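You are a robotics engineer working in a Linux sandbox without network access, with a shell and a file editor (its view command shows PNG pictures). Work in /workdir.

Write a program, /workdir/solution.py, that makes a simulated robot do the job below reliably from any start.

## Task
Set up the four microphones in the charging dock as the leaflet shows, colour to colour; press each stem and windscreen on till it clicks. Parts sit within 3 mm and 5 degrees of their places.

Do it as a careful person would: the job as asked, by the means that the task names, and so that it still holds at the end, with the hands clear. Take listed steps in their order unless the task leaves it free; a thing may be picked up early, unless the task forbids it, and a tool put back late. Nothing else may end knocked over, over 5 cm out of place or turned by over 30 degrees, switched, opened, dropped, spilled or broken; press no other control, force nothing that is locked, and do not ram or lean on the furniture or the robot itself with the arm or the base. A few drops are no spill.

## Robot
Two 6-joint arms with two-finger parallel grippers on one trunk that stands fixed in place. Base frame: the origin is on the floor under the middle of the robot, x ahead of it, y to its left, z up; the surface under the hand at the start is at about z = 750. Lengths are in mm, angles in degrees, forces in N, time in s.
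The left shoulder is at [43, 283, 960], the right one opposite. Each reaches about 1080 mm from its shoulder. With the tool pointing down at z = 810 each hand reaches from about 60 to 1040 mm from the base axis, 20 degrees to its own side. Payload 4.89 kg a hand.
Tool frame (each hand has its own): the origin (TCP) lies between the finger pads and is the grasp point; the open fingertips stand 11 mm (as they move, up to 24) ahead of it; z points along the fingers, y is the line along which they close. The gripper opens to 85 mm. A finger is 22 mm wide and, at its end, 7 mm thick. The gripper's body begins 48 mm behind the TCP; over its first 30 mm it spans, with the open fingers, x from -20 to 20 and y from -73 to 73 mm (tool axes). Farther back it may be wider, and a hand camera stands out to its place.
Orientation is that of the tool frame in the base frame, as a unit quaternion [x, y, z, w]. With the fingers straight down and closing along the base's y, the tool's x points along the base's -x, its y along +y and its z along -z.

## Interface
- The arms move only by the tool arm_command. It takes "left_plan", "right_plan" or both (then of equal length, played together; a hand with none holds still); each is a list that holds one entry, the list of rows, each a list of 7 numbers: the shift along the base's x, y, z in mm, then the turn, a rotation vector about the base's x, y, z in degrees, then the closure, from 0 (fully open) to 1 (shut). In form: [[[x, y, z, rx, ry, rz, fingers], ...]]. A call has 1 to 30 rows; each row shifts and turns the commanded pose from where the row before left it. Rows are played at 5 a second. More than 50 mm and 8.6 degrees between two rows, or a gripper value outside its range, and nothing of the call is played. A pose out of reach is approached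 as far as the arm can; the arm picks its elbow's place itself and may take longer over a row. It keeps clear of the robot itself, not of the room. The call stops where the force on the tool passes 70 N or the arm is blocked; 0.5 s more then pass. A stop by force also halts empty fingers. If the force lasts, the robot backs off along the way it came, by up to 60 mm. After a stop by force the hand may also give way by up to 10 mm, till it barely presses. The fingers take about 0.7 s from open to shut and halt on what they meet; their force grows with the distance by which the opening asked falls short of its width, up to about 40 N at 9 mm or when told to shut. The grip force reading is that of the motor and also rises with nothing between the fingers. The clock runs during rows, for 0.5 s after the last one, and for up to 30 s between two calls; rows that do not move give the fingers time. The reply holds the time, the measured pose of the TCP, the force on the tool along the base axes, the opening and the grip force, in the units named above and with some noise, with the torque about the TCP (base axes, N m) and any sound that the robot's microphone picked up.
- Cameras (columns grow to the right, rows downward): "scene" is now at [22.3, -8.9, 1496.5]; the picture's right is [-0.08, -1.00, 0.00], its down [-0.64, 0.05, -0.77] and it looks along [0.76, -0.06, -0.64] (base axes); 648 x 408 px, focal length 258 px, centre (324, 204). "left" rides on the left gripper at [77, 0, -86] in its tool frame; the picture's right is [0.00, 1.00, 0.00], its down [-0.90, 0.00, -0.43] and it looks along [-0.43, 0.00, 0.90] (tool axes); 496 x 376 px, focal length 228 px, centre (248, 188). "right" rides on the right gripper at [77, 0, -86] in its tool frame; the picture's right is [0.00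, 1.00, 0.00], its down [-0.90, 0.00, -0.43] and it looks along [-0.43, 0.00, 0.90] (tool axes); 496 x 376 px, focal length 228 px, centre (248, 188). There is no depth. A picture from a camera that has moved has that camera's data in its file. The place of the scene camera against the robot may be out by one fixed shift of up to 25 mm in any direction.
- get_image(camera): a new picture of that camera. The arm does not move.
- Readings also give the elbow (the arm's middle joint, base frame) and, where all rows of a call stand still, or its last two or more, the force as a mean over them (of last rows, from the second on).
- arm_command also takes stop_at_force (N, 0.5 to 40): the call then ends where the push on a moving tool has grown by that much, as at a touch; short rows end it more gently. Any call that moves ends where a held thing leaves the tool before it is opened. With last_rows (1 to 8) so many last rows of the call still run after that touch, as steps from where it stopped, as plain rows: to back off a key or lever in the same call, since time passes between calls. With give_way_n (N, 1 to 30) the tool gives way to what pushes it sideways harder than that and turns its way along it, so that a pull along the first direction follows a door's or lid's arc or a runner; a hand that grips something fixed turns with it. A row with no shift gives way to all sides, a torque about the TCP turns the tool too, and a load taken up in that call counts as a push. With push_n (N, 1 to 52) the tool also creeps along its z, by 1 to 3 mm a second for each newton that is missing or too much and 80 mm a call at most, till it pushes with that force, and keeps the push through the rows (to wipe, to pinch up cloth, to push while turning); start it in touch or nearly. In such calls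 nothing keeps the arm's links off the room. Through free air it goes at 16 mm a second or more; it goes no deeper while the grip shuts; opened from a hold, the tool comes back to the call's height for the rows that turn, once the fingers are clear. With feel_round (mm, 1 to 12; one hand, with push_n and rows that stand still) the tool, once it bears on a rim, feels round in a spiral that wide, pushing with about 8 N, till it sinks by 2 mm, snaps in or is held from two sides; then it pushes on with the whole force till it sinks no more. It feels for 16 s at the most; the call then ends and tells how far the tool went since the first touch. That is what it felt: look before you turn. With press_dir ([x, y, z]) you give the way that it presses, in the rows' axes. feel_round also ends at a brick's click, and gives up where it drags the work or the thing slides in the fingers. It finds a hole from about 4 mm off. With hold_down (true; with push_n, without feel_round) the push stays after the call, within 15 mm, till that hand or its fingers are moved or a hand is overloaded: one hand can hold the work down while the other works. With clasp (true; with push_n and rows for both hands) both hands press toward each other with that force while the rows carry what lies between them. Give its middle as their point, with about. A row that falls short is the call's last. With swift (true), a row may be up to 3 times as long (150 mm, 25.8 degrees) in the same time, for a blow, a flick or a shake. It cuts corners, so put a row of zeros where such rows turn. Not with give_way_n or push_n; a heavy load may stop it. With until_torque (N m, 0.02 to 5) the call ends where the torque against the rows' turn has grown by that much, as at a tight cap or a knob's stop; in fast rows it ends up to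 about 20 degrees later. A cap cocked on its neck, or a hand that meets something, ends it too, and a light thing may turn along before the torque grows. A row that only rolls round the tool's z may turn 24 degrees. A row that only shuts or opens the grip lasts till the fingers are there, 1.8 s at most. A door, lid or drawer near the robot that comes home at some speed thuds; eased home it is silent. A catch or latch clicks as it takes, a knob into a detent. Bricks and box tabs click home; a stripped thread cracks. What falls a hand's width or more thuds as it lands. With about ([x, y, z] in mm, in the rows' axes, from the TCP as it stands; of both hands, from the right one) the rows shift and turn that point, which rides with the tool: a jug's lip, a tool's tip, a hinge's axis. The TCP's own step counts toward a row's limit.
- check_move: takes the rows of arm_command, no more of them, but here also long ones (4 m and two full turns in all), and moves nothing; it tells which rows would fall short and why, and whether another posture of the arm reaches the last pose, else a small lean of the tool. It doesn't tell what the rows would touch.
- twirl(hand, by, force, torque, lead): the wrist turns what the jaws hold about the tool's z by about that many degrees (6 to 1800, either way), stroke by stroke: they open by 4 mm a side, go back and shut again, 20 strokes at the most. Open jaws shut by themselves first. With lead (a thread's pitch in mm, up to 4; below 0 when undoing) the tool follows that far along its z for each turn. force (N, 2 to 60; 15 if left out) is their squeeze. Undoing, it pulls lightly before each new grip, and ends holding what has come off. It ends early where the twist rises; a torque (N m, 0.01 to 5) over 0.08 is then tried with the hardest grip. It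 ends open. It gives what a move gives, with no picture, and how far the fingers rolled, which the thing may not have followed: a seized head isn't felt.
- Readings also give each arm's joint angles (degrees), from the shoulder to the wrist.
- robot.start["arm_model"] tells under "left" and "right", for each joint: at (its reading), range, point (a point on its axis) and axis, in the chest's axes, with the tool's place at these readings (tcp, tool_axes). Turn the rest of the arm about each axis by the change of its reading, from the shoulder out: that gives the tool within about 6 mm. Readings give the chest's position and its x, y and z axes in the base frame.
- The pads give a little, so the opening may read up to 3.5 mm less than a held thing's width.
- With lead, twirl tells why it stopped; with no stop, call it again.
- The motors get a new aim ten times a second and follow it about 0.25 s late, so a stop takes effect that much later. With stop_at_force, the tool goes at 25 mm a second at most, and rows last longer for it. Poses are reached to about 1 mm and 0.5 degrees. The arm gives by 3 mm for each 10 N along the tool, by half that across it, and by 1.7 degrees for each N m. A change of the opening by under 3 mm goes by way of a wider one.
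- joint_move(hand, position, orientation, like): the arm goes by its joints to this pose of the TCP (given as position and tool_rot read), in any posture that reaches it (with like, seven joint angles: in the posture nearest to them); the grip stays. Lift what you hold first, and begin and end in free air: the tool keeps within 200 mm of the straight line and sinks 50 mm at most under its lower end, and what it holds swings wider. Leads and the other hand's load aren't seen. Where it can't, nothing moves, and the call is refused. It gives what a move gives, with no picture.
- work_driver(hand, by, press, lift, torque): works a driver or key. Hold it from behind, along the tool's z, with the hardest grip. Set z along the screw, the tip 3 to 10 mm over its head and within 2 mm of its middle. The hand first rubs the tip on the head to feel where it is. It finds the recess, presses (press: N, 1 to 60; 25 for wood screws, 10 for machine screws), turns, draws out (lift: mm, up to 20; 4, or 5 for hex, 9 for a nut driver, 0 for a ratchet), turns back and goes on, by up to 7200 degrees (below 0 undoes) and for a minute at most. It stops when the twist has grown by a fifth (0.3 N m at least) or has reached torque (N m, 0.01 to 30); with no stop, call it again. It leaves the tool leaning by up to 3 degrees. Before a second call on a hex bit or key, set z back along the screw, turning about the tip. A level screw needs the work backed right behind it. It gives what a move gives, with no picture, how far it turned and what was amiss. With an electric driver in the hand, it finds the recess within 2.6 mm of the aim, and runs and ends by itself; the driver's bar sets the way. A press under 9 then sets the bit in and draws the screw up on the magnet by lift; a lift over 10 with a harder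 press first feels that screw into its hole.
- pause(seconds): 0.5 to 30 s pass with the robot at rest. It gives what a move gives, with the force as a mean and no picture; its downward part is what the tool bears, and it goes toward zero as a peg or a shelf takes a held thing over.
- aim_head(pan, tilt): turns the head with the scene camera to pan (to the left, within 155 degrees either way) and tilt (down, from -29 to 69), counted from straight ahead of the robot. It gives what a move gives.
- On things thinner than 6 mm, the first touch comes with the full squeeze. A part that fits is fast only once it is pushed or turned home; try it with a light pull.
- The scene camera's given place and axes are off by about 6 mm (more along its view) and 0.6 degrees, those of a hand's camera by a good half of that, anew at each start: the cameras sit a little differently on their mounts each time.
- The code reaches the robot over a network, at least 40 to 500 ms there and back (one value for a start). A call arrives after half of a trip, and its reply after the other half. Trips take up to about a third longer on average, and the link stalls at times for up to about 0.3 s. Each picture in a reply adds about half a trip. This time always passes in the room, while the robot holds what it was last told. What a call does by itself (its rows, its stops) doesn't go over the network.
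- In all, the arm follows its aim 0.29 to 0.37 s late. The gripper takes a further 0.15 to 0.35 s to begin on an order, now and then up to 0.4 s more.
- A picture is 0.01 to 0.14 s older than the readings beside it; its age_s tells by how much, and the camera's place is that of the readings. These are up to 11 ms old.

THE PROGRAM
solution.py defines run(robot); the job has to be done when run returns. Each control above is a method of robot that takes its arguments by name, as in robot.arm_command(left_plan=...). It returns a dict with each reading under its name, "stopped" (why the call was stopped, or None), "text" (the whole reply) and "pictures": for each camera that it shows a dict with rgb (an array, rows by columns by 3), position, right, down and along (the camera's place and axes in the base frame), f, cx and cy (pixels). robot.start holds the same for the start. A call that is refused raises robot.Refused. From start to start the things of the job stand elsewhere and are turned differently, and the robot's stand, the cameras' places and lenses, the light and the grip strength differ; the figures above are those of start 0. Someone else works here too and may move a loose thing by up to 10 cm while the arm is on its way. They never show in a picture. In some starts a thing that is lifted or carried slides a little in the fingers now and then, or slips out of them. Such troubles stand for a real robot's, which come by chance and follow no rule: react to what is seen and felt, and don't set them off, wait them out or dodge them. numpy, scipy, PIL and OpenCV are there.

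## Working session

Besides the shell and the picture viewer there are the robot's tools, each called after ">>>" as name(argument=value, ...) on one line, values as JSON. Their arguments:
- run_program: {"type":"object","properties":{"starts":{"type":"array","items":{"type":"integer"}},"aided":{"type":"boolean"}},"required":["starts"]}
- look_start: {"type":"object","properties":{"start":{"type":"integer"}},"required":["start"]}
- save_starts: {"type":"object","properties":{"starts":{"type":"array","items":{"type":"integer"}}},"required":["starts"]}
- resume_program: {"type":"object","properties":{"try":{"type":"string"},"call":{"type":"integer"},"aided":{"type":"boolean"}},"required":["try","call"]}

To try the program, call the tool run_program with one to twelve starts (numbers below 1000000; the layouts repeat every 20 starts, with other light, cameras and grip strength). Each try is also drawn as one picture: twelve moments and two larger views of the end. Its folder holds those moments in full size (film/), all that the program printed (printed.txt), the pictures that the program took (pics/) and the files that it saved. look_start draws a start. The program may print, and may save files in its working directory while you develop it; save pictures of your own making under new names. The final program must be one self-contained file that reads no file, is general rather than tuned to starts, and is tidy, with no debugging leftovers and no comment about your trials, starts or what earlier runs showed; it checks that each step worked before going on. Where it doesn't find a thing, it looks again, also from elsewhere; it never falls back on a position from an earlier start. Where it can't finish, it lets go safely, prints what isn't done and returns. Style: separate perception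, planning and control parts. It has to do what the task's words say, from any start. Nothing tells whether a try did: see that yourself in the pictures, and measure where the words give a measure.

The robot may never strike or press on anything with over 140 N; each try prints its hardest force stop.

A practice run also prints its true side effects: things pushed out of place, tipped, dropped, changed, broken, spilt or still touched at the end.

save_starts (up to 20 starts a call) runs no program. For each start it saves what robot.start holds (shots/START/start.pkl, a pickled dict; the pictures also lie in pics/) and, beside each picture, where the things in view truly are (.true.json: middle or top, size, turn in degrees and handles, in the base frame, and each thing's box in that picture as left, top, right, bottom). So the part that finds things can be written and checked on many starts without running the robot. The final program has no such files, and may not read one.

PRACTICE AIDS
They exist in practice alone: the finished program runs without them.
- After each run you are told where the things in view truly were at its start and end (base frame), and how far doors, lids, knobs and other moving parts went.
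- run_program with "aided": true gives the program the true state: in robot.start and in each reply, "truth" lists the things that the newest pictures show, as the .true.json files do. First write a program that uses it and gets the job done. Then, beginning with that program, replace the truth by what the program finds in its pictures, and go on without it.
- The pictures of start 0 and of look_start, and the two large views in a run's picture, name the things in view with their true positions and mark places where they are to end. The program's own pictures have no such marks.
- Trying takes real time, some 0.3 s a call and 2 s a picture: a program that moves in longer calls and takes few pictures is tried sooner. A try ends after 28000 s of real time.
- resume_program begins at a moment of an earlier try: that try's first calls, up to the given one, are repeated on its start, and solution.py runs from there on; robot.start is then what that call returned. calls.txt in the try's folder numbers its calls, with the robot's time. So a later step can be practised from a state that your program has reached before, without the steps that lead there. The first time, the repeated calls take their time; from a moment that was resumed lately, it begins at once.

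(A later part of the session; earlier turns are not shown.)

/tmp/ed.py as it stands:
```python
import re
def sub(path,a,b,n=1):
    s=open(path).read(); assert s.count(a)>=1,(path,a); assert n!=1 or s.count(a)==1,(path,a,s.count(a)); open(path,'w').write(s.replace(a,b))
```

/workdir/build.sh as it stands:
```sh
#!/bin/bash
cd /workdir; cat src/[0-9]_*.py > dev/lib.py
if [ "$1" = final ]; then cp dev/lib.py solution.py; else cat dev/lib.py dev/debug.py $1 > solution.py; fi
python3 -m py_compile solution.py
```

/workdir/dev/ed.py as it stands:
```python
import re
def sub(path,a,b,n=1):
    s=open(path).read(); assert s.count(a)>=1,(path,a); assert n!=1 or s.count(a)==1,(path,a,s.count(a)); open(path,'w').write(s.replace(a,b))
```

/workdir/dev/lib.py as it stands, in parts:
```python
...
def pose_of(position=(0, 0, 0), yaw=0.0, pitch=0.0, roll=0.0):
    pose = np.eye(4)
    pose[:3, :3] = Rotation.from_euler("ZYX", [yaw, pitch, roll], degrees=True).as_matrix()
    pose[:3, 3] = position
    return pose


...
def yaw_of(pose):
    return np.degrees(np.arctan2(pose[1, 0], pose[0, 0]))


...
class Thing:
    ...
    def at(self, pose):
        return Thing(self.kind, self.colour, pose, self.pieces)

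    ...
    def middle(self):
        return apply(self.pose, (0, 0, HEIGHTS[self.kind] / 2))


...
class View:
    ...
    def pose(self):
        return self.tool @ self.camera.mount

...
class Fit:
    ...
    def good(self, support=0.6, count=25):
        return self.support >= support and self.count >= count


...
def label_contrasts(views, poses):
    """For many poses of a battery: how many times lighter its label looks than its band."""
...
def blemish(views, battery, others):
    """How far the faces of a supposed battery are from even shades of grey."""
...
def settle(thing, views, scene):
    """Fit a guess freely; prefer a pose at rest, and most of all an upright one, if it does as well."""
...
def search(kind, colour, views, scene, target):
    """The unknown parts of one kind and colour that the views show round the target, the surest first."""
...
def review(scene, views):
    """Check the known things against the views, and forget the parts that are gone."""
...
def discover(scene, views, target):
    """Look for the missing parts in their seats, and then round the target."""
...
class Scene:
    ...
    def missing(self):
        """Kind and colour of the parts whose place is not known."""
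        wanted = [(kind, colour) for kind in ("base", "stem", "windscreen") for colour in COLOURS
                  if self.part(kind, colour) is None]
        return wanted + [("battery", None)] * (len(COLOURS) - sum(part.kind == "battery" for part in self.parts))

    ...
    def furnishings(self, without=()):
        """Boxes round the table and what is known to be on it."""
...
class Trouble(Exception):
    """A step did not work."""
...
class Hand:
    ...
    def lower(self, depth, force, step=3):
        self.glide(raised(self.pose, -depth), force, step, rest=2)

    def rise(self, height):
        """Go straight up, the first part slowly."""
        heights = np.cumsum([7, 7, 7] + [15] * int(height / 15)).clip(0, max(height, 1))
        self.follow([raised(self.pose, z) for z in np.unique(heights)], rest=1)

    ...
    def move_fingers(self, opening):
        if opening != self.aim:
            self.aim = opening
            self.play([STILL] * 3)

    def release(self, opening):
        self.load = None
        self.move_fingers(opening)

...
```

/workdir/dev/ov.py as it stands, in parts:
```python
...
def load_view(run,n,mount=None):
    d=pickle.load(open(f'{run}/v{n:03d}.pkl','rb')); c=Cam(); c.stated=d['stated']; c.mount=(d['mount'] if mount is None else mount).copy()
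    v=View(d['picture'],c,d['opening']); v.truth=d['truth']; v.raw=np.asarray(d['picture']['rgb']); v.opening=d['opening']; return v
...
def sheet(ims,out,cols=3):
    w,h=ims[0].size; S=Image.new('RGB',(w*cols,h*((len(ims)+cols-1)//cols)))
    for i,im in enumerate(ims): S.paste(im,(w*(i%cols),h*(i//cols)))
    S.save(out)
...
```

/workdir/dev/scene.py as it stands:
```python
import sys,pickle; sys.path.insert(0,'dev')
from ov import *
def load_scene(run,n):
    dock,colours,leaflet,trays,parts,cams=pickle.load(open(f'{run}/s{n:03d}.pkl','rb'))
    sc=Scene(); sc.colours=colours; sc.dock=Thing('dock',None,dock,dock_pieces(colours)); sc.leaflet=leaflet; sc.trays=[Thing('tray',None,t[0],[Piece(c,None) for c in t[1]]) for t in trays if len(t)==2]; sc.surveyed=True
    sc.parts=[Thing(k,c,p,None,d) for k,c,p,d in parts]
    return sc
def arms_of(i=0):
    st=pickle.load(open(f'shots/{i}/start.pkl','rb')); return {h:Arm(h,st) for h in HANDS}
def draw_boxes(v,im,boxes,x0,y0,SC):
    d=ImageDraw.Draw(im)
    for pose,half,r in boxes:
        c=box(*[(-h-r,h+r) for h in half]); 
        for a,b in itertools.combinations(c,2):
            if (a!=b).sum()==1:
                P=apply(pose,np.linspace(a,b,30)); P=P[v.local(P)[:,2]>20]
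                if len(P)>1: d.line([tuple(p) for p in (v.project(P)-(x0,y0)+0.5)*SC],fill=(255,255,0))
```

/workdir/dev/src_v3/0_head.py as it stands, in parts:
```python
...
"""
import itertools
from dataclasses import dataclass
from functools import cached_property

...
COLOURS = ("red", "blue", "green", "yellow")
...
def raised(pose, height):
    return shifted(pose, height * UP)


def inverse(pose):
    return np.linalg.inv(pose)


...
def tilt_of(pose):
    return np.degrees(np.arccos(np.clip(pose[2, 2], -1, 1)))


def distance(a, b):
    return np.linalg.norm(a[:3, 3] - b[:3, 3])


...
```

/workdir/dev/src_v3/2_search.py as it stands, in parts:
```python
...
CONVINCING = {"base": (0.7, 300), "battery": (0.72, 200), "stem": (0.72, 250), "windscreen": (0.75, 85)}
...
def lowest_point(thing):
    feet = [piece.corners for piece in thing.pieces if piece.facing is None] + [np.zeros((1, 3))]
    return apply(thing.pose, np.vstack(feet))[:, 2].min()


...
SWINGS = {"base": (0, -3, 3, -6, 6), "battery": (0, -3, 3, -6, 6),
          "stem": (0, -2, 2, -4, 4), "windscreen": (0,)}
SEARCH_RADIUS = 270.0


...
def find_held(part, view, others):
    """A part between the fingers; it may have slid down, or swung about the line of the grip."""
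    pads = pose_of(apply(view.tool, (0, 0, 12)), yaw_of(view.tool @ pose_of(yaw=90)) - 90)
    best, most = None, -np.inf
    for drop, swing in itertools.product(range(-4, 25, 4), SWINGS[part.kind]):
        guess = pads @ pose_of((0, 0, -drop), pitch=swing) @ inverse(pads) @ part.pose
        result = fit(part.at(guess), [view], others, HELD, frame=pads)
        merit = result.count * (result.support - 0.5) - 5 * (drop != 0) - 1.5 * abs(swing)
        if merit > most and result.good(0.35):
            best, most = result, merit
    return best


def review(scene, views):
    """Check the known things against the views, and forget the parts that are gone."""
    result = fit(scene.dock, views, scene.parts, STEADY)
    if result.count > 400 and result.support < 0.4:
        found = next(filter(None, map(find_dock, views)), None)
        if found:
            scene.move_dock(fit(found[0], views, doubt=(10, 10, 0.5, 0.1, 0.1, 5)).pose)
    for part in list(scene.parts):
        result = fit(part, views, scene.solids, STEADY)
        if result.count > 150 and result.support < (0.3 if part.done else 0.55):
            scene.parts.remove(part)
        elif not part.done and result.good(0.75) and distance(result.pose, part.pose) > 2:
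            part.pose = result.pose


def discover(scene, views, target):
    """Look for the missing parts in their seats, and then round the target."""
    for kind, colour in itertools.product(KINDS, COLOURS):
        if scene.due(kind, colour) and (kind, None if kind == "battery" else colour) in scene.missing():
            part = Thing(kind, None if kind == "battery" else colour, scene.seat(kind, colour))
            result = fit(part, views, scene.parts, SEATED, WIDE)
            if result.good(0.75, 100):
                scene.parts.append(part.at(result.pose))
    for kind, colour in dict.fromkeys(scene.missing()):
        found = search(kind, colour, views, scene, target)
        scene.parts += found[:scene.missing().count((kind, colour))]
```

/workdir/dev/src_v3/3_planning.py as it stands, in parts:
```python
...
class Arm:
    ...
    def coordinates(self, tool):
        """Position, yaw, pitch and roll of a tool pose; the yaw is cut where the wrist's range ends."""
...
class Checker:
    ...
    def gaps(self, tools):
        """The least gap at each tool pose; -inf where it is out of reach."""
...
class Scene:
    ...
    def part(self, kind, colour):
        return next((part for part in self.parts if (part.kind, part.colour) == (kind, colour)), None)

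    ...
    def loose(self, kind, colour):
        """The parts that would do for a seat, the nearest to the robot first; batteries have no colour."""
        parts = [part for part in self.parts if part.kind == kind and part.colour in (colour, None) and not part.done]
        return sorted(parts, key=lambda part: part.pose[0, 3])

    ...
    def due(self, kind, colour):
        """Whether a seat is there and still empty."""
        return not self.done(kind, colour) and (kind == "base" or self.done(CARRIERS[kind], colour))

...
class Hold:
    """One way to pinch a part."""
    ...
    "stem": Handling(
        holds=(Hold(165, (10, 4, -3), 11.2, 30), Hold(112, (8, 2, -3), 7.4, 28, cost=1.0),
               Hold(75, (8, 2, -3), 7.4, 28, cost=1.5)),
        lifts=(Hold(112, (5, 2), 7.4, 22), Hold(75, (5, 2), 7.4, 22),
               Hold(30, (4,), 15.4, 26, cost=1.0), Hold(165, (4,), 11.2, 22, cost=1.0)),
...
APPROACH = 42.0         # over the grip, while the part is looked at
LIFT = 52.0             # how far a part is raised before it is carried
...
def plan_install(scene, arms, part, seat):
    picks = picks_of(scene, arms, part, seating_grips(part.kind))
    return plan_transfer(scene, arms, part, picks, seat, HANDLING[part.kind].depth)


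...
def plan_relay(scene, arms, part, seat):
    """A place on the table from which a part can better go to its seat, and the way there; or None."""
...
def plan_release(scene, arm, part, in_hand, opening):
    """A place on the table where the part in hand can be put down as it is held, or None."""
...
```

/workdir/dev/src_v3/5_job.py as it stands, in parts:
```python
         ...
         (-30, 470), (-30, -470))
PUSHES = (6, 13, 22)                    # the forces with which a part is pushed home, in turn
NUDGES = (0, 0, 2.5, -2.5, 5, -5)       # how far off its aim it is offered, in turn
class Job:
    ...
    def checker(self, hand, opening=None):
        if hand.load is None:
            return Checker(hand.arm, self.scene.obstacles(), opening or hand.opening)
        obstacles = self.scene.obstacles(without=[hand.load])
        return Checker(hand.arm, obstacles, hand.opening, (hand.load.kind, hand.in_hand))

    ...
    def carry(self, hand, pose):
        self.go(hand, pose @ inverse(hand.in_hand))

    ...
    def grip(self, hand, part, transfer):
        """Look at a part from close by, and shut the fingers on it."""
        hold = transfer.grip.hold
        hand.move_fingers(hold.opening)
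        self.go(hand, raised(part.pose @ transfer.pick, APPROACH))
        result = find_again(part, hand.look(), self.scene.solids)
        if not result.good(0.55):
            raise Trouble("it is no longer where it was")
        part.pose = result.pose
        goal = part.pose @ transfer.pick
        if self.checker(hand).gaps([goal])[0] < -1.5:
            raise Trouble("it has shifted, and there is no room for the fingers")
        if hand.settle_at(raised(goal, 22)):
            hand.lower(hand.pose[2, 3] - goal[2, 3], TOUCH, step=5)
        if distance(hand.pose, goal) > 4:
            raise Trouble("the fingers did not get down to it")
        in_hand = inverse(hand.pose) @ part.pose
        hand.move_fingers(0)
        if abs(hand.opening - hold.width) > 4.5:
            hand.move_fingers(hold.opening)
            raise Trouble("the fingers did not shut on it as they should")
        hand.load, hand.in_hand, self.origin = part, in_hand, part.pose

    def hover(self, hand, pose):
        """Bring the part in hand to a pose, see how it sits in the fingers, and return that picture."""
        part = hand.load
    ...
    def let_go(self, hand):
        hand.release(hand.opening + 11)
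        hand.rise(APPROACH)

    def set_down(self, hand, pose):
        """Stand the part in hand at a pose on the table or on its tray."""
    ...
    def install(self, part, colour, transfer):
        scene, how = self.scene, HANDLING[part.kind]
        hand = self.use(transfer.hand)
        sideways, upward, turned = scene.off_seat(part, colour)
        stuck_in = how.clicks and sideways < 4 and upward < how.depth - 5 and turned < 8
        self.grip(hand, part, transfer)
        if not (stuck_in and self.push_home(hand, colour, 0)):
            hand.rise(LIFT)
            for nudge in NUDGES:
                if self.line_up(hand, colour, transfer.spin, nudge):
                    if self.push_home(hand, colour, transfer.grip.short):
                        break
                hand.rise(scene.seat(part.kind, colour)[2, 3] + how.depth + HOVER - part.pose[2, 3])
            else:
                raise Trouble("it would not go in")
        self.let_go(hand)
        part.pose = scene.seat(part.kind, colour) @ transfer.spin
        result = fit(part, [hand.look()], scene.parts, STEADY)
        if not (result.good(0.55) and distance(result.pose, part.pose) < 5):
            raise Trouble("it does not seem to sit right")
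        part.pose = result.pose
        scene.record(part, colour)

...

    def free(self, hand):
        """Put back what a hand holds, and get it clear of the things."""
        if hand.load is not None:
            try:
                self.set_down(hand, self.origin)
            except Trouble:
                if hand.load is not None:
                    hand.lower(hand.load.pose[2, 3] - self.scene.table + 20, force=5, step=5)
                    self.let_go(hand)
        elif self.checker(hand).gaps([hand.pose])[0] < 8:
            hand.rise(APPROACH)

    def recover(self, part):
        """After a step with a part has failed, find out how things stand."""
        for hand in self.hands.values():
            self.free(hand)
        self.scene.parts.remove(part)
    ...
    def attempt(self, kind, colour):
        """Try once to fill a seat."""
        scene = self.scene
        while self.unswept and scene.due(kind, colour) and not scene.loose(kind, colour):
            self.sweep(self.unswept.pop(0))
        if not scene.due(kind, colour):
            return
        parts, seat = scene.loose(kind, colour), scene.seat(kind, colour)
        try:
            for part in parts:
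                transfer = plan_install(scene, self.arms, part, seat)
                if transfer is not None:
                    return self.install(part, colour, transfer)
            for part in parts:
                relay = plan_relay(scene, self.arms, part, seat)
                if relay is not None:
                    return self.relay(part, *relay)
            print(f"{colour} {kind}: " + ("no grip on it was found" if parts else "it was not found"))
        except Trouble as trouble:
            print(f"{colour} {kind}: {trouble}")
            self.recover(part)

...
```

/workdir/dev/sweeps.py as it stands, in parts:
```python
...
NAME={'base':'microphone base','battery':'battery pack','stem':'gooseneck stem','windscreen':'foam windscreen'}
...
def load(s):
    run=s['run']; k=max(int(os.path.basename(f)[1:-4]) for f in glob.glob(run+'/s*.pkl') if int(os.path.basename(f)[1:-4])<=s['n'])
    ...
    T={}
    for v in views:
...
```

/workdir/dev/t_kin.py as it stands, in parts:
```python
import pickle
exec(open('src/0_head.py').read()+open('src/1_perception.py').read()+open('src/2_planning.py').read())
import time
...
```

```bash
cd /workdir && export OMP_NUM_THREADS=1 OPENBLAS_NUM_THREADS=1 && python3 - <<'E'
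import sys; sys.path.insert(0,'dev')
from ed import sub
sub('src/0_head.py',"import itertools\n","import itertools\nfrom contextlib import suppress\n")
sub('src/3_planning.py',"""Hold(112, (8, 2, -3), 7.4, 28, cost=1.0),
               Hold(75, (8, 2, -3), 7.4, 28, cost=1.5)),""","""Hold(100, (8, 2, -3), 7.4, 28, cost=1.0),
               Hold(70, (8, 2, -3), 7.4, 28, cost=1.5)),""")
sub('src/3_planning.py',"lifts=(Hold(112, (5, 2), 7.4, 22), Hold(75, (5, 2), 7.4, 22),","lifts=(Hold(100, (5, 2), 7.4, 22), Hold(70, (5, 2), 7.4, 22), Hold(122, (5, 2), 7.4, 22, cost=0.5),")
sub('src/2_search.py',"""          "stem": (0, -2, 2, -4, 4), "windscreen": (0,)}
""","""          "stem": (0, -2, 2, -4, 4), "windscreen": (0,)}
HELD_SUPPORT = {"base": 0.55, "battery": 0.5, "stem": 0.5, "windscreen": 0.35}
""")
sub('src/2_search.py',"if merit > most and result.good(0.35):","if merit > most and result.good(HELD_SUPPORT[part.kind]):")
sub('src/5_job.py',"""        if distance(hand.pose, goal) > 4:
            raise Trouble("the fingers did not get down to it")
        in_hand = inverse(hand.pose) @ part.pose
        hand.move_fingers(0)
        if abs(hand.opening - hold.width) > 4.5:
            hand.move_fingers(hold.opening)
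            raise Trouble("the fingers did not shut on it as they should")
        hand.load, hand.in_hand, self.origin = part, in_hand, part.pose
""","""        in_hand = inverse(hand.pose) @ part.pose
        if distance(hand.pose, goal) <= 4:
            hand.move_fingers(0)
        if hand.aim > 0 or abs(hand.opening - hold.width) > 4.5:
            hand.move_fingers(max(hold.opening, hand.opening + 6 * (hand.aim == 0)))
            self.scene.failed_grips.append(goal)
            raise Trouble("the fingers did not get hold of it")
        hand.load, hand.in_hand, self.origin = part, in_hand, part.pose
""")
sub('src/5_job.py',"""            else:
                raise Trouble("it would not go in")
""","""            else:
                scene.failed_grips.append(self.origin @ transfer.pick)
                raise Trouble("it would not go in")
""")
sub('src/5_job.py',"""    def free(self, hand):
        \"\"\"Put back what a hand holds, and get it clear of the things.\"\"\"
        if hand.load is not None:
            try:
                self.set_down(hand, self.origin)
            except Trouble:
                if hand.load is not None:
                    hand.lower(hand.load.pose[2, 3] - self.scene.table + 20, force=5, step=5)
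                    self.let_go(hand)
        elif self.checker(hand).gaps([hand.pose])[0] < 8:
            hand.rise(APPROACH)
""","""    def free(self, hand):
        \"\"\"Put what a hand holds back where it stood, or else on the open table; get clear of the things.\"\"\"
        if hand.load is not None and tilt_of(self.origin) < 12:
            with suppress(Trouble):
                self.set_down(hand, self.origin)
        if hand.load is not None:
            place = plan_release(self.scene, hand.arm, hand.load, hand.in_hand, hand.opening + RELEASE)
            with suppress(Trouble):
                self.carry(hand, raised(self.origin if place is None else place, LIFT))
        if hand.load is not None:
            with suppress(Trouble):
                hand.lower(lowest_point(hand.load) - self.scene.table + 20, force=5, step=5)
            self.let_go(hand)
        if self.checker(hand).gaps([hand.pose])[0] < 8:
            hand.rise(APPROACH)
""")
sub('src/5_job.py',"hand.release(hand.opening + 11)","hand.release(hand.opening + RELEASE)")
sub('src/5_job.py',"PUSHES = (6, 13, 22) ","RELEASE = 11.0                          # how much the fingers open to let a part go\nPUSHES = (6, 13, 22) ")
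sub('src/5_job.py',"""        parts, seat = scene.loose(kind, colour), scene.seat(kind, colour)
        try:
""","""        parts, seat = scene.loose(kind, colour), scene.seat(kind, colour)
        if not parts:
            raise Trouble("it was not found")
        try:
""")
sub('src/5_job.py',"""            print(f"{colour} {kind}: " + ("no grip on it was found" if parts else "it was not found"))
""","""            raise Trouble("there is no room to grip it")
""")
E
./build.sh
cat > dev/t_stuck.py <<'E'
import sys,time,glob,re; sys.path.insert(0,'dev')
from scene import *
def show(t,arms,p):
    A=arms[t.hand].coordinates(p.pose@t.pick); return f"{t.hand} h{t.grip.hold.height} w{t.grip.hold.width} tool {A.round()} m{t.merit:.1f}"
if __name__=='__main__':
  for run in sys.argv[1:]:
    n=max(int(f[-7:-4]) for f in glob.glob(run+'/s[0-9]*.pkl')); sc=load_scene(run,n); arms=arms_of(int(run.split('start')[1]))
    for p in sc.parts:
        if p.done: continue
        cols=[c for c in COLOURS if sc.due(p.kind,c) and p.colour in (c,None)]
        if not cols: continue
        seat=sc.seat(p.kind,cols[0]); t=time.time(); g=plan_install(sc,arms,p,seat)
        print(run,n,p,p.middle.round(),round(tilt_of(p.pose)),'direct',g and show(g,arms,p),round(time.time()-t,1)); t=time.time()
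        if g is None:
            r=plan_relay(sc,arms,p,seat); print('    relay',r and (p.at(r[0]).middle.round(),round(tilt_of(r[0])),show(r[1],arms,p)),round(time.time()-t,1))
E
python3 dev/t_stuck.py runs/011_start1[3-6]
```

```text
runs/011_start13 648 blue stem [986. -65. 757.] 90 direct None 0.5
    relay None 0.4
runs/011_start13 648 battery [ 923. -207.  755.] 90 direct None 0.2
    relay (array([605.,   0., 756.]), 90, 'right h20 w36 tool [ 923. -207.  779.  163.   -0.    0.] m7.4') 10.3
runs/011_start14 771 battery [ 789. -165.  756.] 90 direct None 0.2
    relay None 0.4
runs/011_start14 771 red windscreen [888. 104. 783.] 90 direct None 0.1
    relay (array([607., -90., 764.]), 90, 'left h8 w28 tool [875.  97. 803.  64.   0. -24.] m7.0') 2.0
runs/011_start14 771 yellow stem [ 696. -256.  769.] 82 direct right h100 w7.4 tool [ 694. -280.  780.  -88.   57.    5.] m3.9 4.2
runs/011_start15 576 red windscreen [830.  73. 786.] 159 direct None 0.1
    relay (array([ 606., -180.,  765.]), 90, 'left h8 w28 tool [834.  83. 813. 106.  40.  13.] m6.9') 3.3
runs/011_start15 576 battery [671. -65. 770.] 180 direct None 0.1
    relay (array([606.,   0., 757.]), 90, 'left h20 w36 tool [ 650.  -62.  782. -188.   60.    0.] m6.0') 5.1
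runs/011_start16 991 battery [848.  25. 770.] 0 direct None 0.4
    relay None 0.3
runs/011_start16 991 green windscreen [787. 141. 791.] 0 direct right h19 w28 tool [ 787.  140.  802. -103.    5.   -0.] m7.7 1.1
```

```bash
cd /workdir && ls runs/011_start13 | grep -v pkl; ls runs/011_start13/film; export OMP_NUM_THREADS=1; python3 - <<'E'
import sys; sys.path.insert(0,'dev')
from scene import *
sc=load_scene('runs/011_start13',648); print(sc.leaflet[:3,3], yaw_of(sc.leaflet))
ims=[]
import glob
ns=sorted(int(f[-7:-4]) for f in glob.glob('runs/011_start13/v*.pkl'))
for n in [n for n in ns if 526<n<544][:4]:
    v=load_view('runs/011_start13',n); im=Image.fromarray((v.raw*1.4).clip(0,255).astype('uint8')).resize((744,564)); draw_boxes(v,im,sc.furnishings()[2:3],0,0,1.5); ims.append(im)
sheet(ims,'/tmp/a.png',2)
E
```

```text
calls.txt
film
film.png
pics
printed.txt
solution.py
00_0s.png
01_44s.png
02_100s.png
03_157s.png
04_228s.png
05_331s.png
06_529s.png
07_733s.png
08_965s.png
09_1132s.png
10_1337s.png
11_1528s.png
[1001.10963622  -85.36435798  750.04764787] 8.621372458176587
```

View /tmp/a.png

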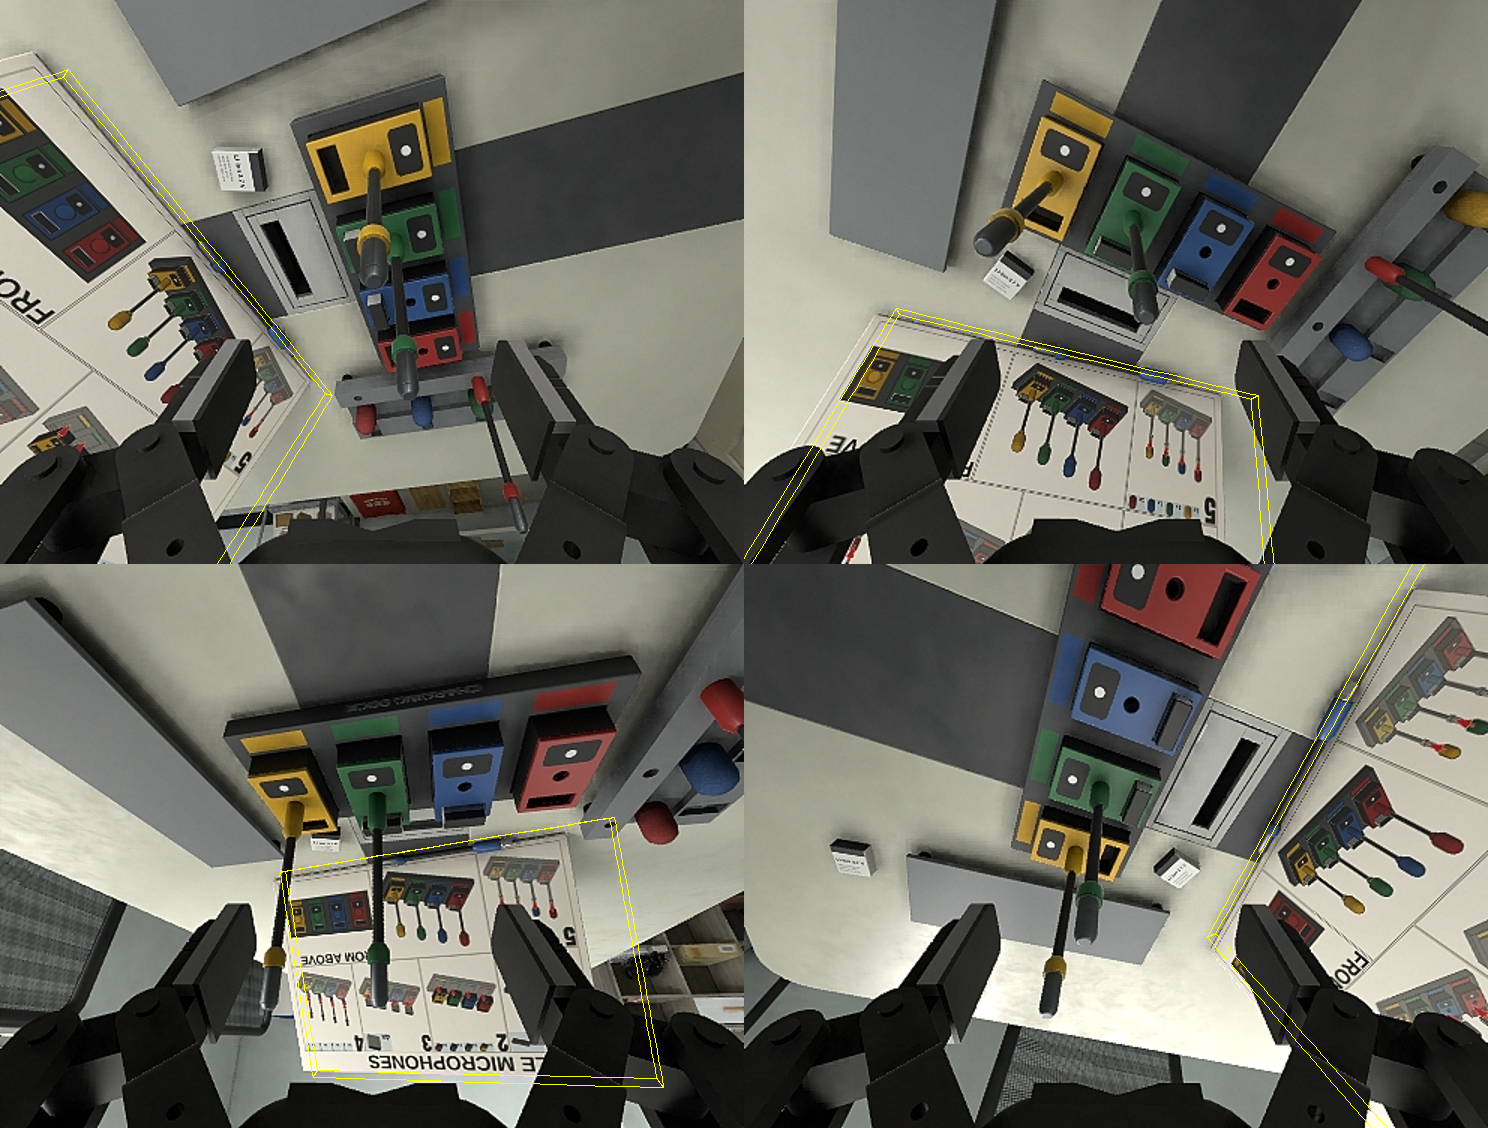

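```bash
cd /workdir && cat dev/sweeps.py dev/mk_sweeps.py; ls -la /tmp/sweeps.pkl /tmp/surveys.pkl; ls dev
```

```text
"""the sweeps of earlier runs, with the true parts in odd places"""
import sys,re; sys.path.insert(0,'dev')
from scene import *
NAME={'base':'microphone base','battery':'battery pack','stem':'gooseneck stem','windscreen':'foam windscreen'}
def sweeps(run):
    n=0; cur=None; out=[]; N=sorted(int(os.path.basename(f)[1:-4]) for f in glob.glob(run+'/v*.pkl')); surveyed=False
    for l in open(run+'/printed.txt'):
        m=re.match(r'\s+\[(\d+)\]',l)
        if m: n=int(m.group(1))
        if l.startswith('==') or l.startswith('cpu'):
            if cur: cur['views']=[k for k in N if cur['n']<k<=n+1][:4]; out.append(cur); cur=None
            if l.startswith('== install'): surveyed=True
            if l.startswith('== sweep'):
                last=max([k for k in N if k<=n+1],default=0)
                cur=dict(run=run,n=max(n,last),target=np.array(l[l.index('[')+1:l.index(']')].split(),float),surveyed=surveyed)
    return [s for s in out if len(s['views'])>=2]
def load(s):
    run=s['run']; k=max(int(os.path.basename(f)[1:-4]) for f in glob.glob(run+'/s*.pkl') if int(os.path.basename(f)[1:-4])<=s['n'])
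    sc=load_scene(run,k); views=[load_view(run,n) for n in s['views']]
    T={}
    for v in views:
        for t in v.truth or []: T[t['name'],tuple(np.round(t['centre']))]=t
    return sc,views,list(T.values())
def odd(t,first):
    if any(f['name']==t['name'] and np.linalg.norm(np.subtract(f['centre'],t['centre']))<4 and t['tilt']<8 for f in first): return False
    z={'microphone base':779,'battery pack':790,'gooseneck stem':871,'foam windscreen':953}[t['name']]
    return True
import sys; sys.path.insert(0,'dev')
from sweeps import *
import pickle
ALL=[]; SUR=[]
for run in sorted(glob.glob('runs/011_*')+glob.glob('runs/010_*')):
    S=sweeps(run); first=[]
    for s in S:
        sc,views,T=load(s)
        if not s['surveyed']: first+=T; s['odd']=[]; s['truth']=T; SUR.append(s); continue
        O=[]
        for t in T:
            if t['name'] not in NAME.values() or not odd(t,first): continue
            kind=[k for k in NAME if NAME[k]==t['name']][0]; c=np.array(t['centre']); d=apply(inverse(sc.dock.pose),c)
            seat={'base':(0,7),'battery':(30,18),'stem':(-3,99),'windscreen':(-3,181)}[kind]
            if abs(d[0]-seat[0])<4 and abs(d[2]-seat[1])<3 and t['tilt']<5: continue
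            if np.linalg.norm(c[:2]-s['target'][:2])<260: O.append((kind,c,t['tilt']))
        s['odd']=O; s['truth']=T; ALL.append(s)
    print(run,len(S),sum(len(s.get('odd',[])) for s in S),{(k,tuple(c.astype(int).tolist()),t) for s in S for k,c,t in s.get('odd',[]) if k=='battery'})
pickle.dump(SUR,open('/tmp/surveys.pkl','wb')); pickle.dump(ALL,open('/tmp/sweeps.pkl','wb'))
-rw-r--r-- 1 agent agent  48540 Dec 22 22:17 /tmp/surveys.pkl
-rw-r--r-- 1 agent agent 409190 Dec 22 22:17 /tmp/sweeps.pkl
base.py
c_sweep.py
core0.py
cut.py
d2_sweep.py
d_sweep.py
debug.py
drop.py
ed.py
f_sweep.py
h_sweep.py
lib.py
m_base.py
m_bat.py
m_bat2.py
m_dock.py
m_small.py
m_small2.py
m_ws.py
mk_sweeps.py
odd.py
ov.py
scene.py
sheet.py
show.py
slides.py
sol_009.py
sol_010.py
sol_011.py
src_v1
src_v2
src_v3
story.py
sum.py
sweeps.py
t_fits.py
t_held.py
t_kin.py
t_plan.py
t_search.py
t_stuck.py
t_sweep.py
track.py
tri.py
util.py
v2_sweep.py
v_sweep.py
w_sweep.py
```

```bash
cd /workdir && export OMP_NUM_THREADS=1 OPENBLAS_NUM_THREADS=1 && cat > dev/t_survey.py <<'E'
"""replay the survey's sweeps of earlier runs"""
import sys,time; sys.path.insert(0,'dev')
from sweeps import *
SUR=pickle.load(open('/tmp/surveys.pkl','rb')); runs=sorted({s['run'] for s in SUR}); part=int(sys.argv[1])
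for run in runs[part::2]:
    S=[s for s in SUR if s['run']==run]; sc=None; t=time.time(); T=[]
    for s in S:
        sc0,views,tr=load(s); T+=tr
        if sc is None: sc=sc0; sc.parts=[]; sc.trays=[]; sc.surveyed=False
        review(sc,views); discover(sc,views,np.array([*s['target'][:2],780]))
    errs=[]
    for p in sc.parts:
        tt=min([t for t in T if t['name']==NAME[p.kind]],key=lambda t:np.linalg.norm(p.middle-t['centre'])); e=np.linalg.norm(p.middle-tt['centre'])
        if e>2 or tilt_of(p.pose)>2: errs.append((str(p),p.middle.round(),round(e,1),round(tilt_of(p.pose))))
    print(run,len(S),'sweeps',len(sc.parts),'missing',sc.missing(),errs,round(time.time()-t),'s',flush=True)
E
(python3 dev/t_survey.py 0 > /tmp/p0.txt 2>&1 & python3 dev/t_survey.py 1 > /tmp/p1.txt 2>&1; wait); cat /tmp/p0.txt /tmp/p1.txt
```

```text
runs/010_start11 2 sweeps 16 missing [] [('yellow stem', array([850., 100., 861.]), np.float64(4.9), 0), ('battery', array([703., 202., 791.]), np.float64(2.0), 0)] 25 s
runs/010_start3 2 sweeps 16 missing [] [] 24 s
runs/010_start8 2 sweeps 16 missing [] [] 24 s
runs/011_start13 2 sweeps 16 missing [] [] 26 s
runs/011_start15 2 sweeps 16 missing [] [('yellow stem', array([845., 103., 861.]), np.float64(3.2), 0)] 25 s
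runs/010_start12 2 sweeps 16 missing [] [('blue stem', array([936., 168., 861.]), np.float64(3.0), 0)] 25 s
runs/010_start5 2 sweeps 16 missing [] [] 24 s
runs/010_start9 2 sweeps 15 missing [('battery', None)] [('red stem', array([774., 107., 862.]), np.float64(2.0), 0), ('blue stem', array([930., 113., 862.]), np.float64(2.1), 0), ('green stem', array([696., 104., 862.]), np.float64(2.0), 0)] 25 s
runs/011_start14 2 sweeps 16 missing [] [] 26 s
runs/011_start16 2 sweeps 16 missing [] [('blue stem', array([941., 105., 862.]), np.float64(3.3), 0)] 26 s
```

```bash
cd /workdir && export OMP_NUM_THREADS=1 OPENBLAS_NUM_THREADS=1 && grep -h "search stem" runs/010_start11/printed.txt runs/010_start12/printed.txt runs/010_start9/printed.txt | grep -v "\[\]$" | head -12 | cut -c1-200; grep -h "search batt" runs/010_start9/printed.txt | head -4 | cut -c1-600; python3 - <<'E'
import sys,time; sys.path.insert(0,'dev')
from sweeps import *
import lib
SUR=pickle.load(open('/tmp/surveys.pkl','rb'))
s=[s for s in SUR if s['run']=='runs/010_start11'][0]
sc,views,T=load(s); sc.parts=[]; sc.trays=[]; sc.surveyed=False
old=lib.settle
def st(thing,views,scene):
    r=old(thing,views,scene); print('  ',thing.pose[:3,3].round(1),round(tilt_of(thing.pose),1),'->',r.pose[:3,3].round(1),round(tilt_of(r.pose),1),round(r.support,2),r.count); return r
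lib.settle=st
print([t['centre'] for t in T if 'stem' in t['name']])
lib.search('stem','yellow',views,sc,np.array([*s['target'][:2],780]))
E
```

```text
   search stem red v[26, 28, 30, 32] 2.3s: ['[774.5 109.5 773. ] y-26 t0 truth [775.0, 110.0, 860.0] yaw -94.0 tilt 0 err [-0.5 -0.4  1.5]']
   search stem blue v[26, 28, 30, 32] 1.3s: ['[930.6  97.4 772.9] y-173 t0 truth [930.0, 98.0, 860.0] yaw -94.0 tilt 0 err [ 0.5 -0.4  1.4]']
   search stem green v[26, 28, 30, 32] 1.8s: ['[696.8 115.3 772.7] y-45 t0 truth [697.0, 116.0, 860.0] yaw -94.0 tilt 0 err [-0.3 -0.8  1.2]']
   search stem yellow v[26, 28, 30, 32] 2.1s: ['[852.6 103.3 772.9] y36 t0 truth [853.0, 104.0, 860.0] yaw -94.0 tilt 0 err [-0.4 -0.4  1.4]']
   search stem red v[272, 274, 276, 278] 1.4s: ['[776.8 108.4 797.2] y74 t93 truth [690.0, 126.0, 791.0] yaw -101.0 tilt 94 err [ 0.1 -0.6  1.3]']
   search stem red v[26, 28, 30, 32] 2.3s: ['[782.4 160.8 773.1] y97 t0 truth [782.0, 161.0, 860.0] yaw -87.0 tilt 0 err [ 0.4 -0.2  1.6]']
   search stem blue v[26, 28, 30, 32] 1.5s: ['[938.2 169.4 773. ] y7 t0 truth [938.0, 169.0, 860.0] yaw -87.0 tilt 0 err [0.2 0.4 1.5]']
   search stem green v[26, 28, 30, 32] 1.5s: ['[704.6 156.6 772.9] y-86 t0 truth [704.0, 157.0, 860.0] yaw -87.0 tilt 0 err [ 0.5 -0.5  1.4]']
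   search stem yellow v[26, 28, 30, 32] 2.3s: ['[860.4 165.  773. ] y-53 t0 truth [860.0, 165.0, 860.0] yaw -87.0 tilt 0 err [0.3 0.  1.5]']
   search stem red v[26, 28, 30, 32] 2.2s: ['[774.3 107.3 773.5] y-101 t0 truth [774.0, 107.0, 860.0] yaw -88.0 tilt 0 err [0.2 0.2 2. ]']
   search stem blue v[26, 28, 30, 32] 1.4s: ['[930.3 113.1 773.6] y60 t0 truth [930.0, 113.0, 860.0] yaw -88.0 tilt 0 err [ 0.3 -0.   2.1]']
   search stem green v[26, 28, 30, 32] 1.5s: ['[696.4 104.4 773.4] y13 t0 truth [696.0, 104.0, 860.0] yaw -88.0 tilt 0 err [0.4 0.3 1.9]']
   search battery None v[26, 28, 30, 32] 3.4s: ['[849.3 197.4 771.7] y3 t0 truth [849.0, 197.0, 790.0] yaw -88.0 tilt 0 err [0.3 0.4 1.7]', '[692.9 191.4 771.7] y2 t0 truth [693.0, 191.0, 790.0] yaw -88.0 tilt 0 err [-0.1  0.4  1.7]', '[771.8 194.6 771.4] y2 t0 truth [771.0, 194.0, 790.0] yaw -88.0 tilt 0 err [0.8 0.6 1.4]', '[927.5 200.2 771.6] y2 t0 truth [927.0, 200.0, 790.0] yaw -88.0 tilt 0 err [0.5 0.2 1.6]']
[[775.0, 110.0, 860.0], [930.0, 98.0, 860.0], [697.0, 116.0, 860.0], [853.0, 104.0, 860.0]]
   [850.9 103.  772.7] 0.5 -> [852.6 103.3 772.9] 0.2 0.93 562
   [860.   96.2 767. ] 3.4 -> [852.5 103.2 772.9] 0.2 0.94 561
   [851.1 106.2 765. ] 3.6 -> [852.5 103.3 773. ] 0.2 0.92 562
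   [852.8 102.6 954.9] 179.9 -> [852.5 103.5 958.9] 180.0 0.58 572
   [850.6  97.2 777.5] 7.5 -> [850.8 107.4 773.2] 0.1 0.59 558
```

```bash
cd /workdir && export OMP_NUM_THREADS=1 OPENBLAS_NUM_THREADS=1 && python3 - <<'E'
import sys,time; sys.path.insert(0,'dev')
from sweeps import *
import lib
SUR=pickle.load(open('/tmp/surveys.pkl','rb'))
for run in sorted({s['run'] for s in SUR}):
    s=[s for s in SUR if s['run']==run][0]
    sc,views,T=load(s); sc.parts=[]; sc.trays=[]; sc.surveyed=False; tg=np.array([*s['target'][:2],780])
    B=[t for t in T if 'batt' in t['name']]
    for t in T:
        if 'stem' in t['name'] or 'wind' in t['name']:
            sc.parts.append(Thing('stem' if 'stem' in t['name'] else 'windscreen','red',pose_of([*t['centre'][:2],t['foot_top_z'][0]+1])))
    out=[]
    for t in B:
        b=Thing('battery',None,pose_of([*t['centre'][:2],771],t['yaw']+90)); r=settle(b,views,sc); b=b.at(r.pose)
        out.append(f"s{r.support:.2f} n{r.count} c{label_contrasts(views,b.pose[None])[0]:.1f} b{blemish(views,b,sc.solids):.2f}")
    print(run,len(search('battery',None,views,sc,tg)),' | '.join(out))
E
```

```text
runs/010_start11 4 s0.88 n524 c3.0 b0.13 | s0.95 n419 c3.3 b0.11 | s1.00 n531 c3.1 b0.15 | s0.94 n458 c3.1 b0.16
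runs/010_start12 4 s0.94 n530 c3.1 b0.12 | s0.97 n450 c3.3 b0.10 | s1.02 n523 c3.3 b0.12 | s0.96 n452 c2.7 b0.11
runs/010_start3 4 s1.00 n551 c3.1 b0.10 | s0.99 n466 c3.3 b0.09 | s1.07 n544 c3.3 b0.11 | s0.96 n490 c3.2 b0.12
runs/010_start5 4 s0.98 n523 c3.0 b0.11 | s0.95 n476 c3.1 b0.11 | s1.06 n550 c3.3 b0.12 | s0.96 n480 c2.6 b0.14
runs/010_start8 4 s0.89 n584 c2.8 b0.12 | s0.95 n411 c3.1 b0.10 | s0.95 n493 c2.7 b0.13 | s0.87 n433 c2.3 b0.16
runs/010_start9 3 s0.96 n565 c3.2 b0.11 | s0.99 n441 c3.3 b0.11 | s1.02 n529 c3.3 b0.13 | s0.95 n475 c3.1 b0.12
runs/011_start13 4 s0.96 n637 c2.9 b0.11 | s0.99 n427 c3.1 b0.10 | s1.03 n503 c3.0 b0.11 | s0.98 n440 c2.7 b0.12
runs/011_start14 4 s0.90 n631 c2.9 b0.11 | s1.00 n387 c2.9 b0.10 | s1.03 n526 c3.0 b0.11 | s0.96 n461 c2.7 b0.12
runs/011_start15 4 s0.85 n537 c3.2 b0.14 | s0.88 n401 c3.3 b0.11 | s0.92 n507 c2.9 b0.13 | s0.86 n447 c2.8 b0.16
runs/011_start16 4 s0.88 n548 c3.1 b0.11 | s0.90 n467 c3.3 b0.11 | s0.96 n550 c3.1 b0.14 | s0.89 n518 c3.2 b0.15
```

```bash
cd /workdir && export OMP_NUM_THREADS=1 OPENBLAS_NUM_THREADS=1 && python3 - <<'E'
import sys; sys.path.insert(0,'dev')
from ed import sub
sub('src/2_search.py',"""    for kind, colour in dict.fromkeys(scene.missing()):
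        found = search(kind, colour, views, scene, target)
        scene.parts += found[:scene.missing().count((kind, colour))]
""","""    for wanted in dict.fromkeys(scene.missing()):
        while wanted in scene.missing() and (found := search(*wanted, views, scene, target)):
            scene.parts += found[:scene.missing().count(wanted)]
""")
sub('src/2_search.py',"elif not part.done and result.good(0.75) and distance(result.pose, part.pose) > 2:","elif not part.done and result.good(*CONVINCING[part.kind]) and distance(result.pose, part.pose) > 2:")
E
./build.sh; (python3 dev/t_survey.py 0 > /tmp/p0.txt 2>&1 & python3 dev/t_survey.py 1 > /tmp/p1.txt 2>&1; wait); cat /tmp/p0.txt /tmp/p1.txt
```

```text
runs/010_start11 2 sweeps 16 missing [] [('battery', array([703., 202., 791.]), np.float64(2.0), 0)] 26 s
runs/010_start3 2 sweeps 16 missing [] [] 25 s
runs/010_start8 2 sweeps 16 missing [] [] 24 s
runs/011_start13 2 sweeps 16 missing [] [] 27 s
runs/011_start15 2 sweeps 16 missing [] [] 28 s
runs/010_start12 2 sweeps 16 missing [] [] 26 s
runs/010_start5 2 sweeps 16 missing [] [] 26 s
runs/010_start9 2 sweeps 16 missing [] [('red stem', array([774., 107., 862.]), np.float64(2.0), 0), ('blue stem', array([930., 113., 862.]), np.float64(2.1), 0), ('green stem', array([696., 104., 862.]), np.float64(2.0), 0)] 24 s
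runs/011_start14 2 sweeps 16 missing [] [] 27 s
runs/011_start16 2 sweeps 16 missing [] [('blue stem', array([945., 107., 862.]), np.float64(2.2), 0)] 28 s
```

```bash
cd /workdir && ./build.sh final && wc -l solution.py
```

```text
1901 solution.py
```

>>> run_program(starts=[40,42,57])

```text
start 40: the program ran to its end; ended at 693 s after 331 calls; force stops 0; side effects: none; picture: runs/012_start40/film.png
truly, at the start (base frame, mm): microphone base middle [824.0, -329.0, 787.0], turned 3.0 degrees; battery pack middle [675.0, 188.0, 790.0], turned -84.0 degrees; microphone base middle [668.0, -337.0, 787.0], turned 3.0 degrees; battery pack middle [753.0, 196.0, 790.0], turned -84.0 degrees; microphone base middle [902.0, -324.0, 787.0], turned 3.0 degrees; battery pack middle [830.0, 203.0, 790.0], turned -84.0 degrees; microphone base middle [746.0, -333.0, 787.0], turned 3.0 degrees; battery pack middle [908.0, 211.0, 790.0], turned -84.0 degrees; gooseneck stem middle [761.0, 109.0, 860.0], turned -84.0 degrees; foam windscreen middle [912.0, 165.0, 790.0], turned -84.0 degrees; gooseneck stem middle [916.0, 124.0, 860.0], turned -84.0 degrees; foam windscreen middle [835.0, 158.0, 790.0], turned -84.0 degrees; gooseneck stem middle [684.0, 102.0, 860.0], turned -84.0 degrees; foam windscreen middle [757.0, 150.0, 790.0], turned -84.0 degrees; gooseneck stem middle [839.0, 117.0, 860.0], turned -84.0 degrees; foam windscreen middle [680.0, 142.0, 790.0], turned -84.0 degrees
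truly, at the end (base frame, mm): microphone base middle [805.0, 24.0, 779.0], turned -90.0 degrees; battery pack middle [836.0, -195.0, 790.0], turned -90.0 degrees; microphone base middle [805.0, -49.0, 779.0], turned -90.0 degrees; battery pack middle [835.0, -123.0, 790.0], turned -90.0 degrees; microphone base middle [805.0, -122.0, 779.0], turned -90.0 degrees; battery pack middle [835.0, -49.0, 790.0], turned -90.0 degrees; microphone base middle [805.0, -194.0, 779.0], turned -90.0 degrees; battery pack middle [835.0, 24.0, 790.0], turned -90.0 degrees; gooseneck stem middle [802.0, 24.0, 871.0], turned -83.0 degrees; foam windscreen middle [802.0, 24.0, 953.0], turned -16.0 degrees; gooseneck stem middle [802.0, -49.0, 871.0], turned -77.0 degrees; foam windscreen middle [802.0, -49.0, 953.0], turned -23.0 degrees; gooseneck stem middle [802.0, -122.0, 871.0], turned -81.0 degrees; foam windscreen middle [802.0, -122.0, 953.0], turned -15.0 degrees; gooseneck stem middle [802.0, -194.0, 871.0], turned -110.0 degrees; foam windscreen middle [802.0, -194.0, 953.0], turned -12.0 degrees
All four microphones are set up.

start 42: the program ran to its end; ended at 767 s after 367 calls; force stops 0; side effects: none; picture: runs/012_start42/film.png
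truly, at the start (base frame, mm): microphone base middle [819.0, -324.0, 787.0], turned 0.0 degrees; battery pack middle [670.0, 195.0, 790.0], turned -93.0 degrees; microphone base middle [663.0, -325.0, 787.0], turned 0.0 degrees; battery pack middle [748.0, 191.0, 790.0], turned -93.0 degrees; microphone base middle [897.0, -324.0, 787.0], turned 0.0 degrees; battery pack middle [860.0, 133.0, 790.0], turned 101.0 degrees; microphone base middle [741.0, -324.0, 787.0], turned 0.0 degrees; battery pack middle [903.0, 183.0, 790.0], turned -93.0 degrees; gooseneck stem middle [743.0, 104.0, 860.0], turned -93.0 degrees; foam windscreen middle [901.0, 137.0, 790.0], turned -93.0 degrees; gooseneck stem middle [899.0, 96.0, 860.0], turned -93.0 degrees; foam windscreen middle [823.0, 141.0, 790.0], turned -93.0 degrees; gooseneck stem middle [665.0, 108.0, 860.0], turned -93.0 degrees; foam windscreen middle [745.0, 145.0, 790.0], turned -93.0 degrees; gooseneck stem middle [821.0, 100.0, 860.0], turned -93.0 degrees; foam windscreen middle [667.0, 149.0, 790.0], turned -93.0 degrees
truly, at the end (base frame, mm): microphone base middle [805.0, 24.0, 779.0], turned -90.0 degrees; battery pack middle [835.0, -195.0, 790.0], turned -90.0 degrees; microphone base middle [805.0, -48.0, 779.0], turned -90.0 degrees; battery pack middle [835.0, -121.0, 790.0], turned -90.0 degrees; microphone base middle [805.0, -121.0, 779.0], turned -90.0 degrees; battery pack middle [835.0, -49.0, 790.0], turned 89.0 degrees; microphone base middle [805.0, -195.0, 779.0], turned -90.0 degrees; battery pack middle [836.0, 24.0, 790.0], turned -90.0 degrees; gooseneck stem middle [802.0, 24.0, 871.0], turned -87.0 degrees; foam windscreen middle [802.0, 24.0, 953.0], turned -174.0 degrees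; gooseneck stem middle [802.0, -48.0, 871.0], turned -91.0 degrees; foam windscreen middle [802.0, -48.0, 953.0], turned -31.0 degrees; gooseneck stem middle [802.0, -121.0, 871.0], turned -91.0 degrees; foam windscreen middle [802.0, -121.0, 953.0], turned -159.0 degrees; gooseneck stem middle [802.0, -195.0, 871.0], turned -115.0 degrees; foam windscreen middle [802.0, -195.0, 953.0], turned -160.0 degrees
truly, parts that move: right cable flap turns from 0 (shut) to 105 (open) degrees: -0 at the start, -0 to -0 on the way, -0 at the end
All four microphones are set up.

start 57: the program ran to its end; ended at 810 s after 397 calls; force stops 0; side effects: none; picture: runs/012_start57/film.png
truly, at the start (base frame, mm): microphone base middle [825.0, -128.0, 787.0], turned 4.0 degrees; battery pack middle [702.0, 383.0, 790.0], turned -90.0 degrees; microphone base middle [669.0, -141.0, 787.0], turned 4.0 degrees; battery pack middle [780.0, 383.0, 790.0], turned -90.0 degrees; microphone base middle [903.0, -122.0, 787.0], turned 4.0 degrees; battery pack middle [858.0, 382.0, 790.0], turned -90.0 degrees; microphone base middle [747.0, -134.0, 787.0], turned 4.0 degrees; battery pack middle [936.0, 382.0, 790.0], turned -90.0 degrees; gooseneck stem middle [779.0, 296.0, 860.0], turned -90.0 degrees; foam windscreen middle [935.0, 336.0, 790.0], turned -90.0 degrees; gooseneck stem middle [935.0, 295.0, 860.0], turned -90.0 degrees; foam windscreen middle [857.0, 336.0, 790.0], turned -90.0 degrees; gooseneck stem middle [701.0, 296.0, 860.0], turned -90.0 degrees; foam windscreen middle [779.0, 337.0, 790.0], turned -90.0 degrees; gooseneck stem middle [857.0, 295.0, 860.0], turned -90.0 degrees; foam windscreen middle [701.0, 337.0, 790.0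], turned -90.0 degrees
truly, at the end (base frame, mm): microphone base middle [805.0, 223.0, 779.0], turned -90.0 degrees; battery pack middle [836.0, 4.0, 790.0], turned -91.0 degrees; microphone base middle [805.0, 151.0, 779.0], turned -90.0 degrees; battery pack middle [836.0, 78.0, 790.0], turned -90.0 degrees; microphone base middle [806.0, 78.0, 779.0], turned -91.0 degrees; battery pack middle [835.0, 151.0, 790.0], turned -90.0 degrees; microphone base middle [806.0, 5.0, 779.0], turned -91.0 degrees; battery pack middle [835.0, 223.0, 790.0], turned 90.0 degrees; gooseneck stem middle [802.0, 223.0, 871.0], turned -88.0 degrees; foam windscreen middle [802.0, 223.0, 953.0], turned -164.0 degrees; gooseneck stem middle [802.0, 151.0, 871.0], turned -96.0 degrees; foam windscreen middle [802.0, 151.0, 953.0], turned -16.0 degrees; gooseneck stem middle [803.0, 78.0, 871.0], turned -87.0 degrees; foam windscreen middle [803.0, 78.0, 953.0], turned -178.0 degrees; gooseneck stem middle [803.0, 5.0, 871.0], turned -86.0 degrees; foam windscreen middle [803.0, 5.0, 953.0], turned -173.0 degrees
green base: it slipped out of the fingers
green stem: it slipped out of the fingers
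All four microphones are set up.
```

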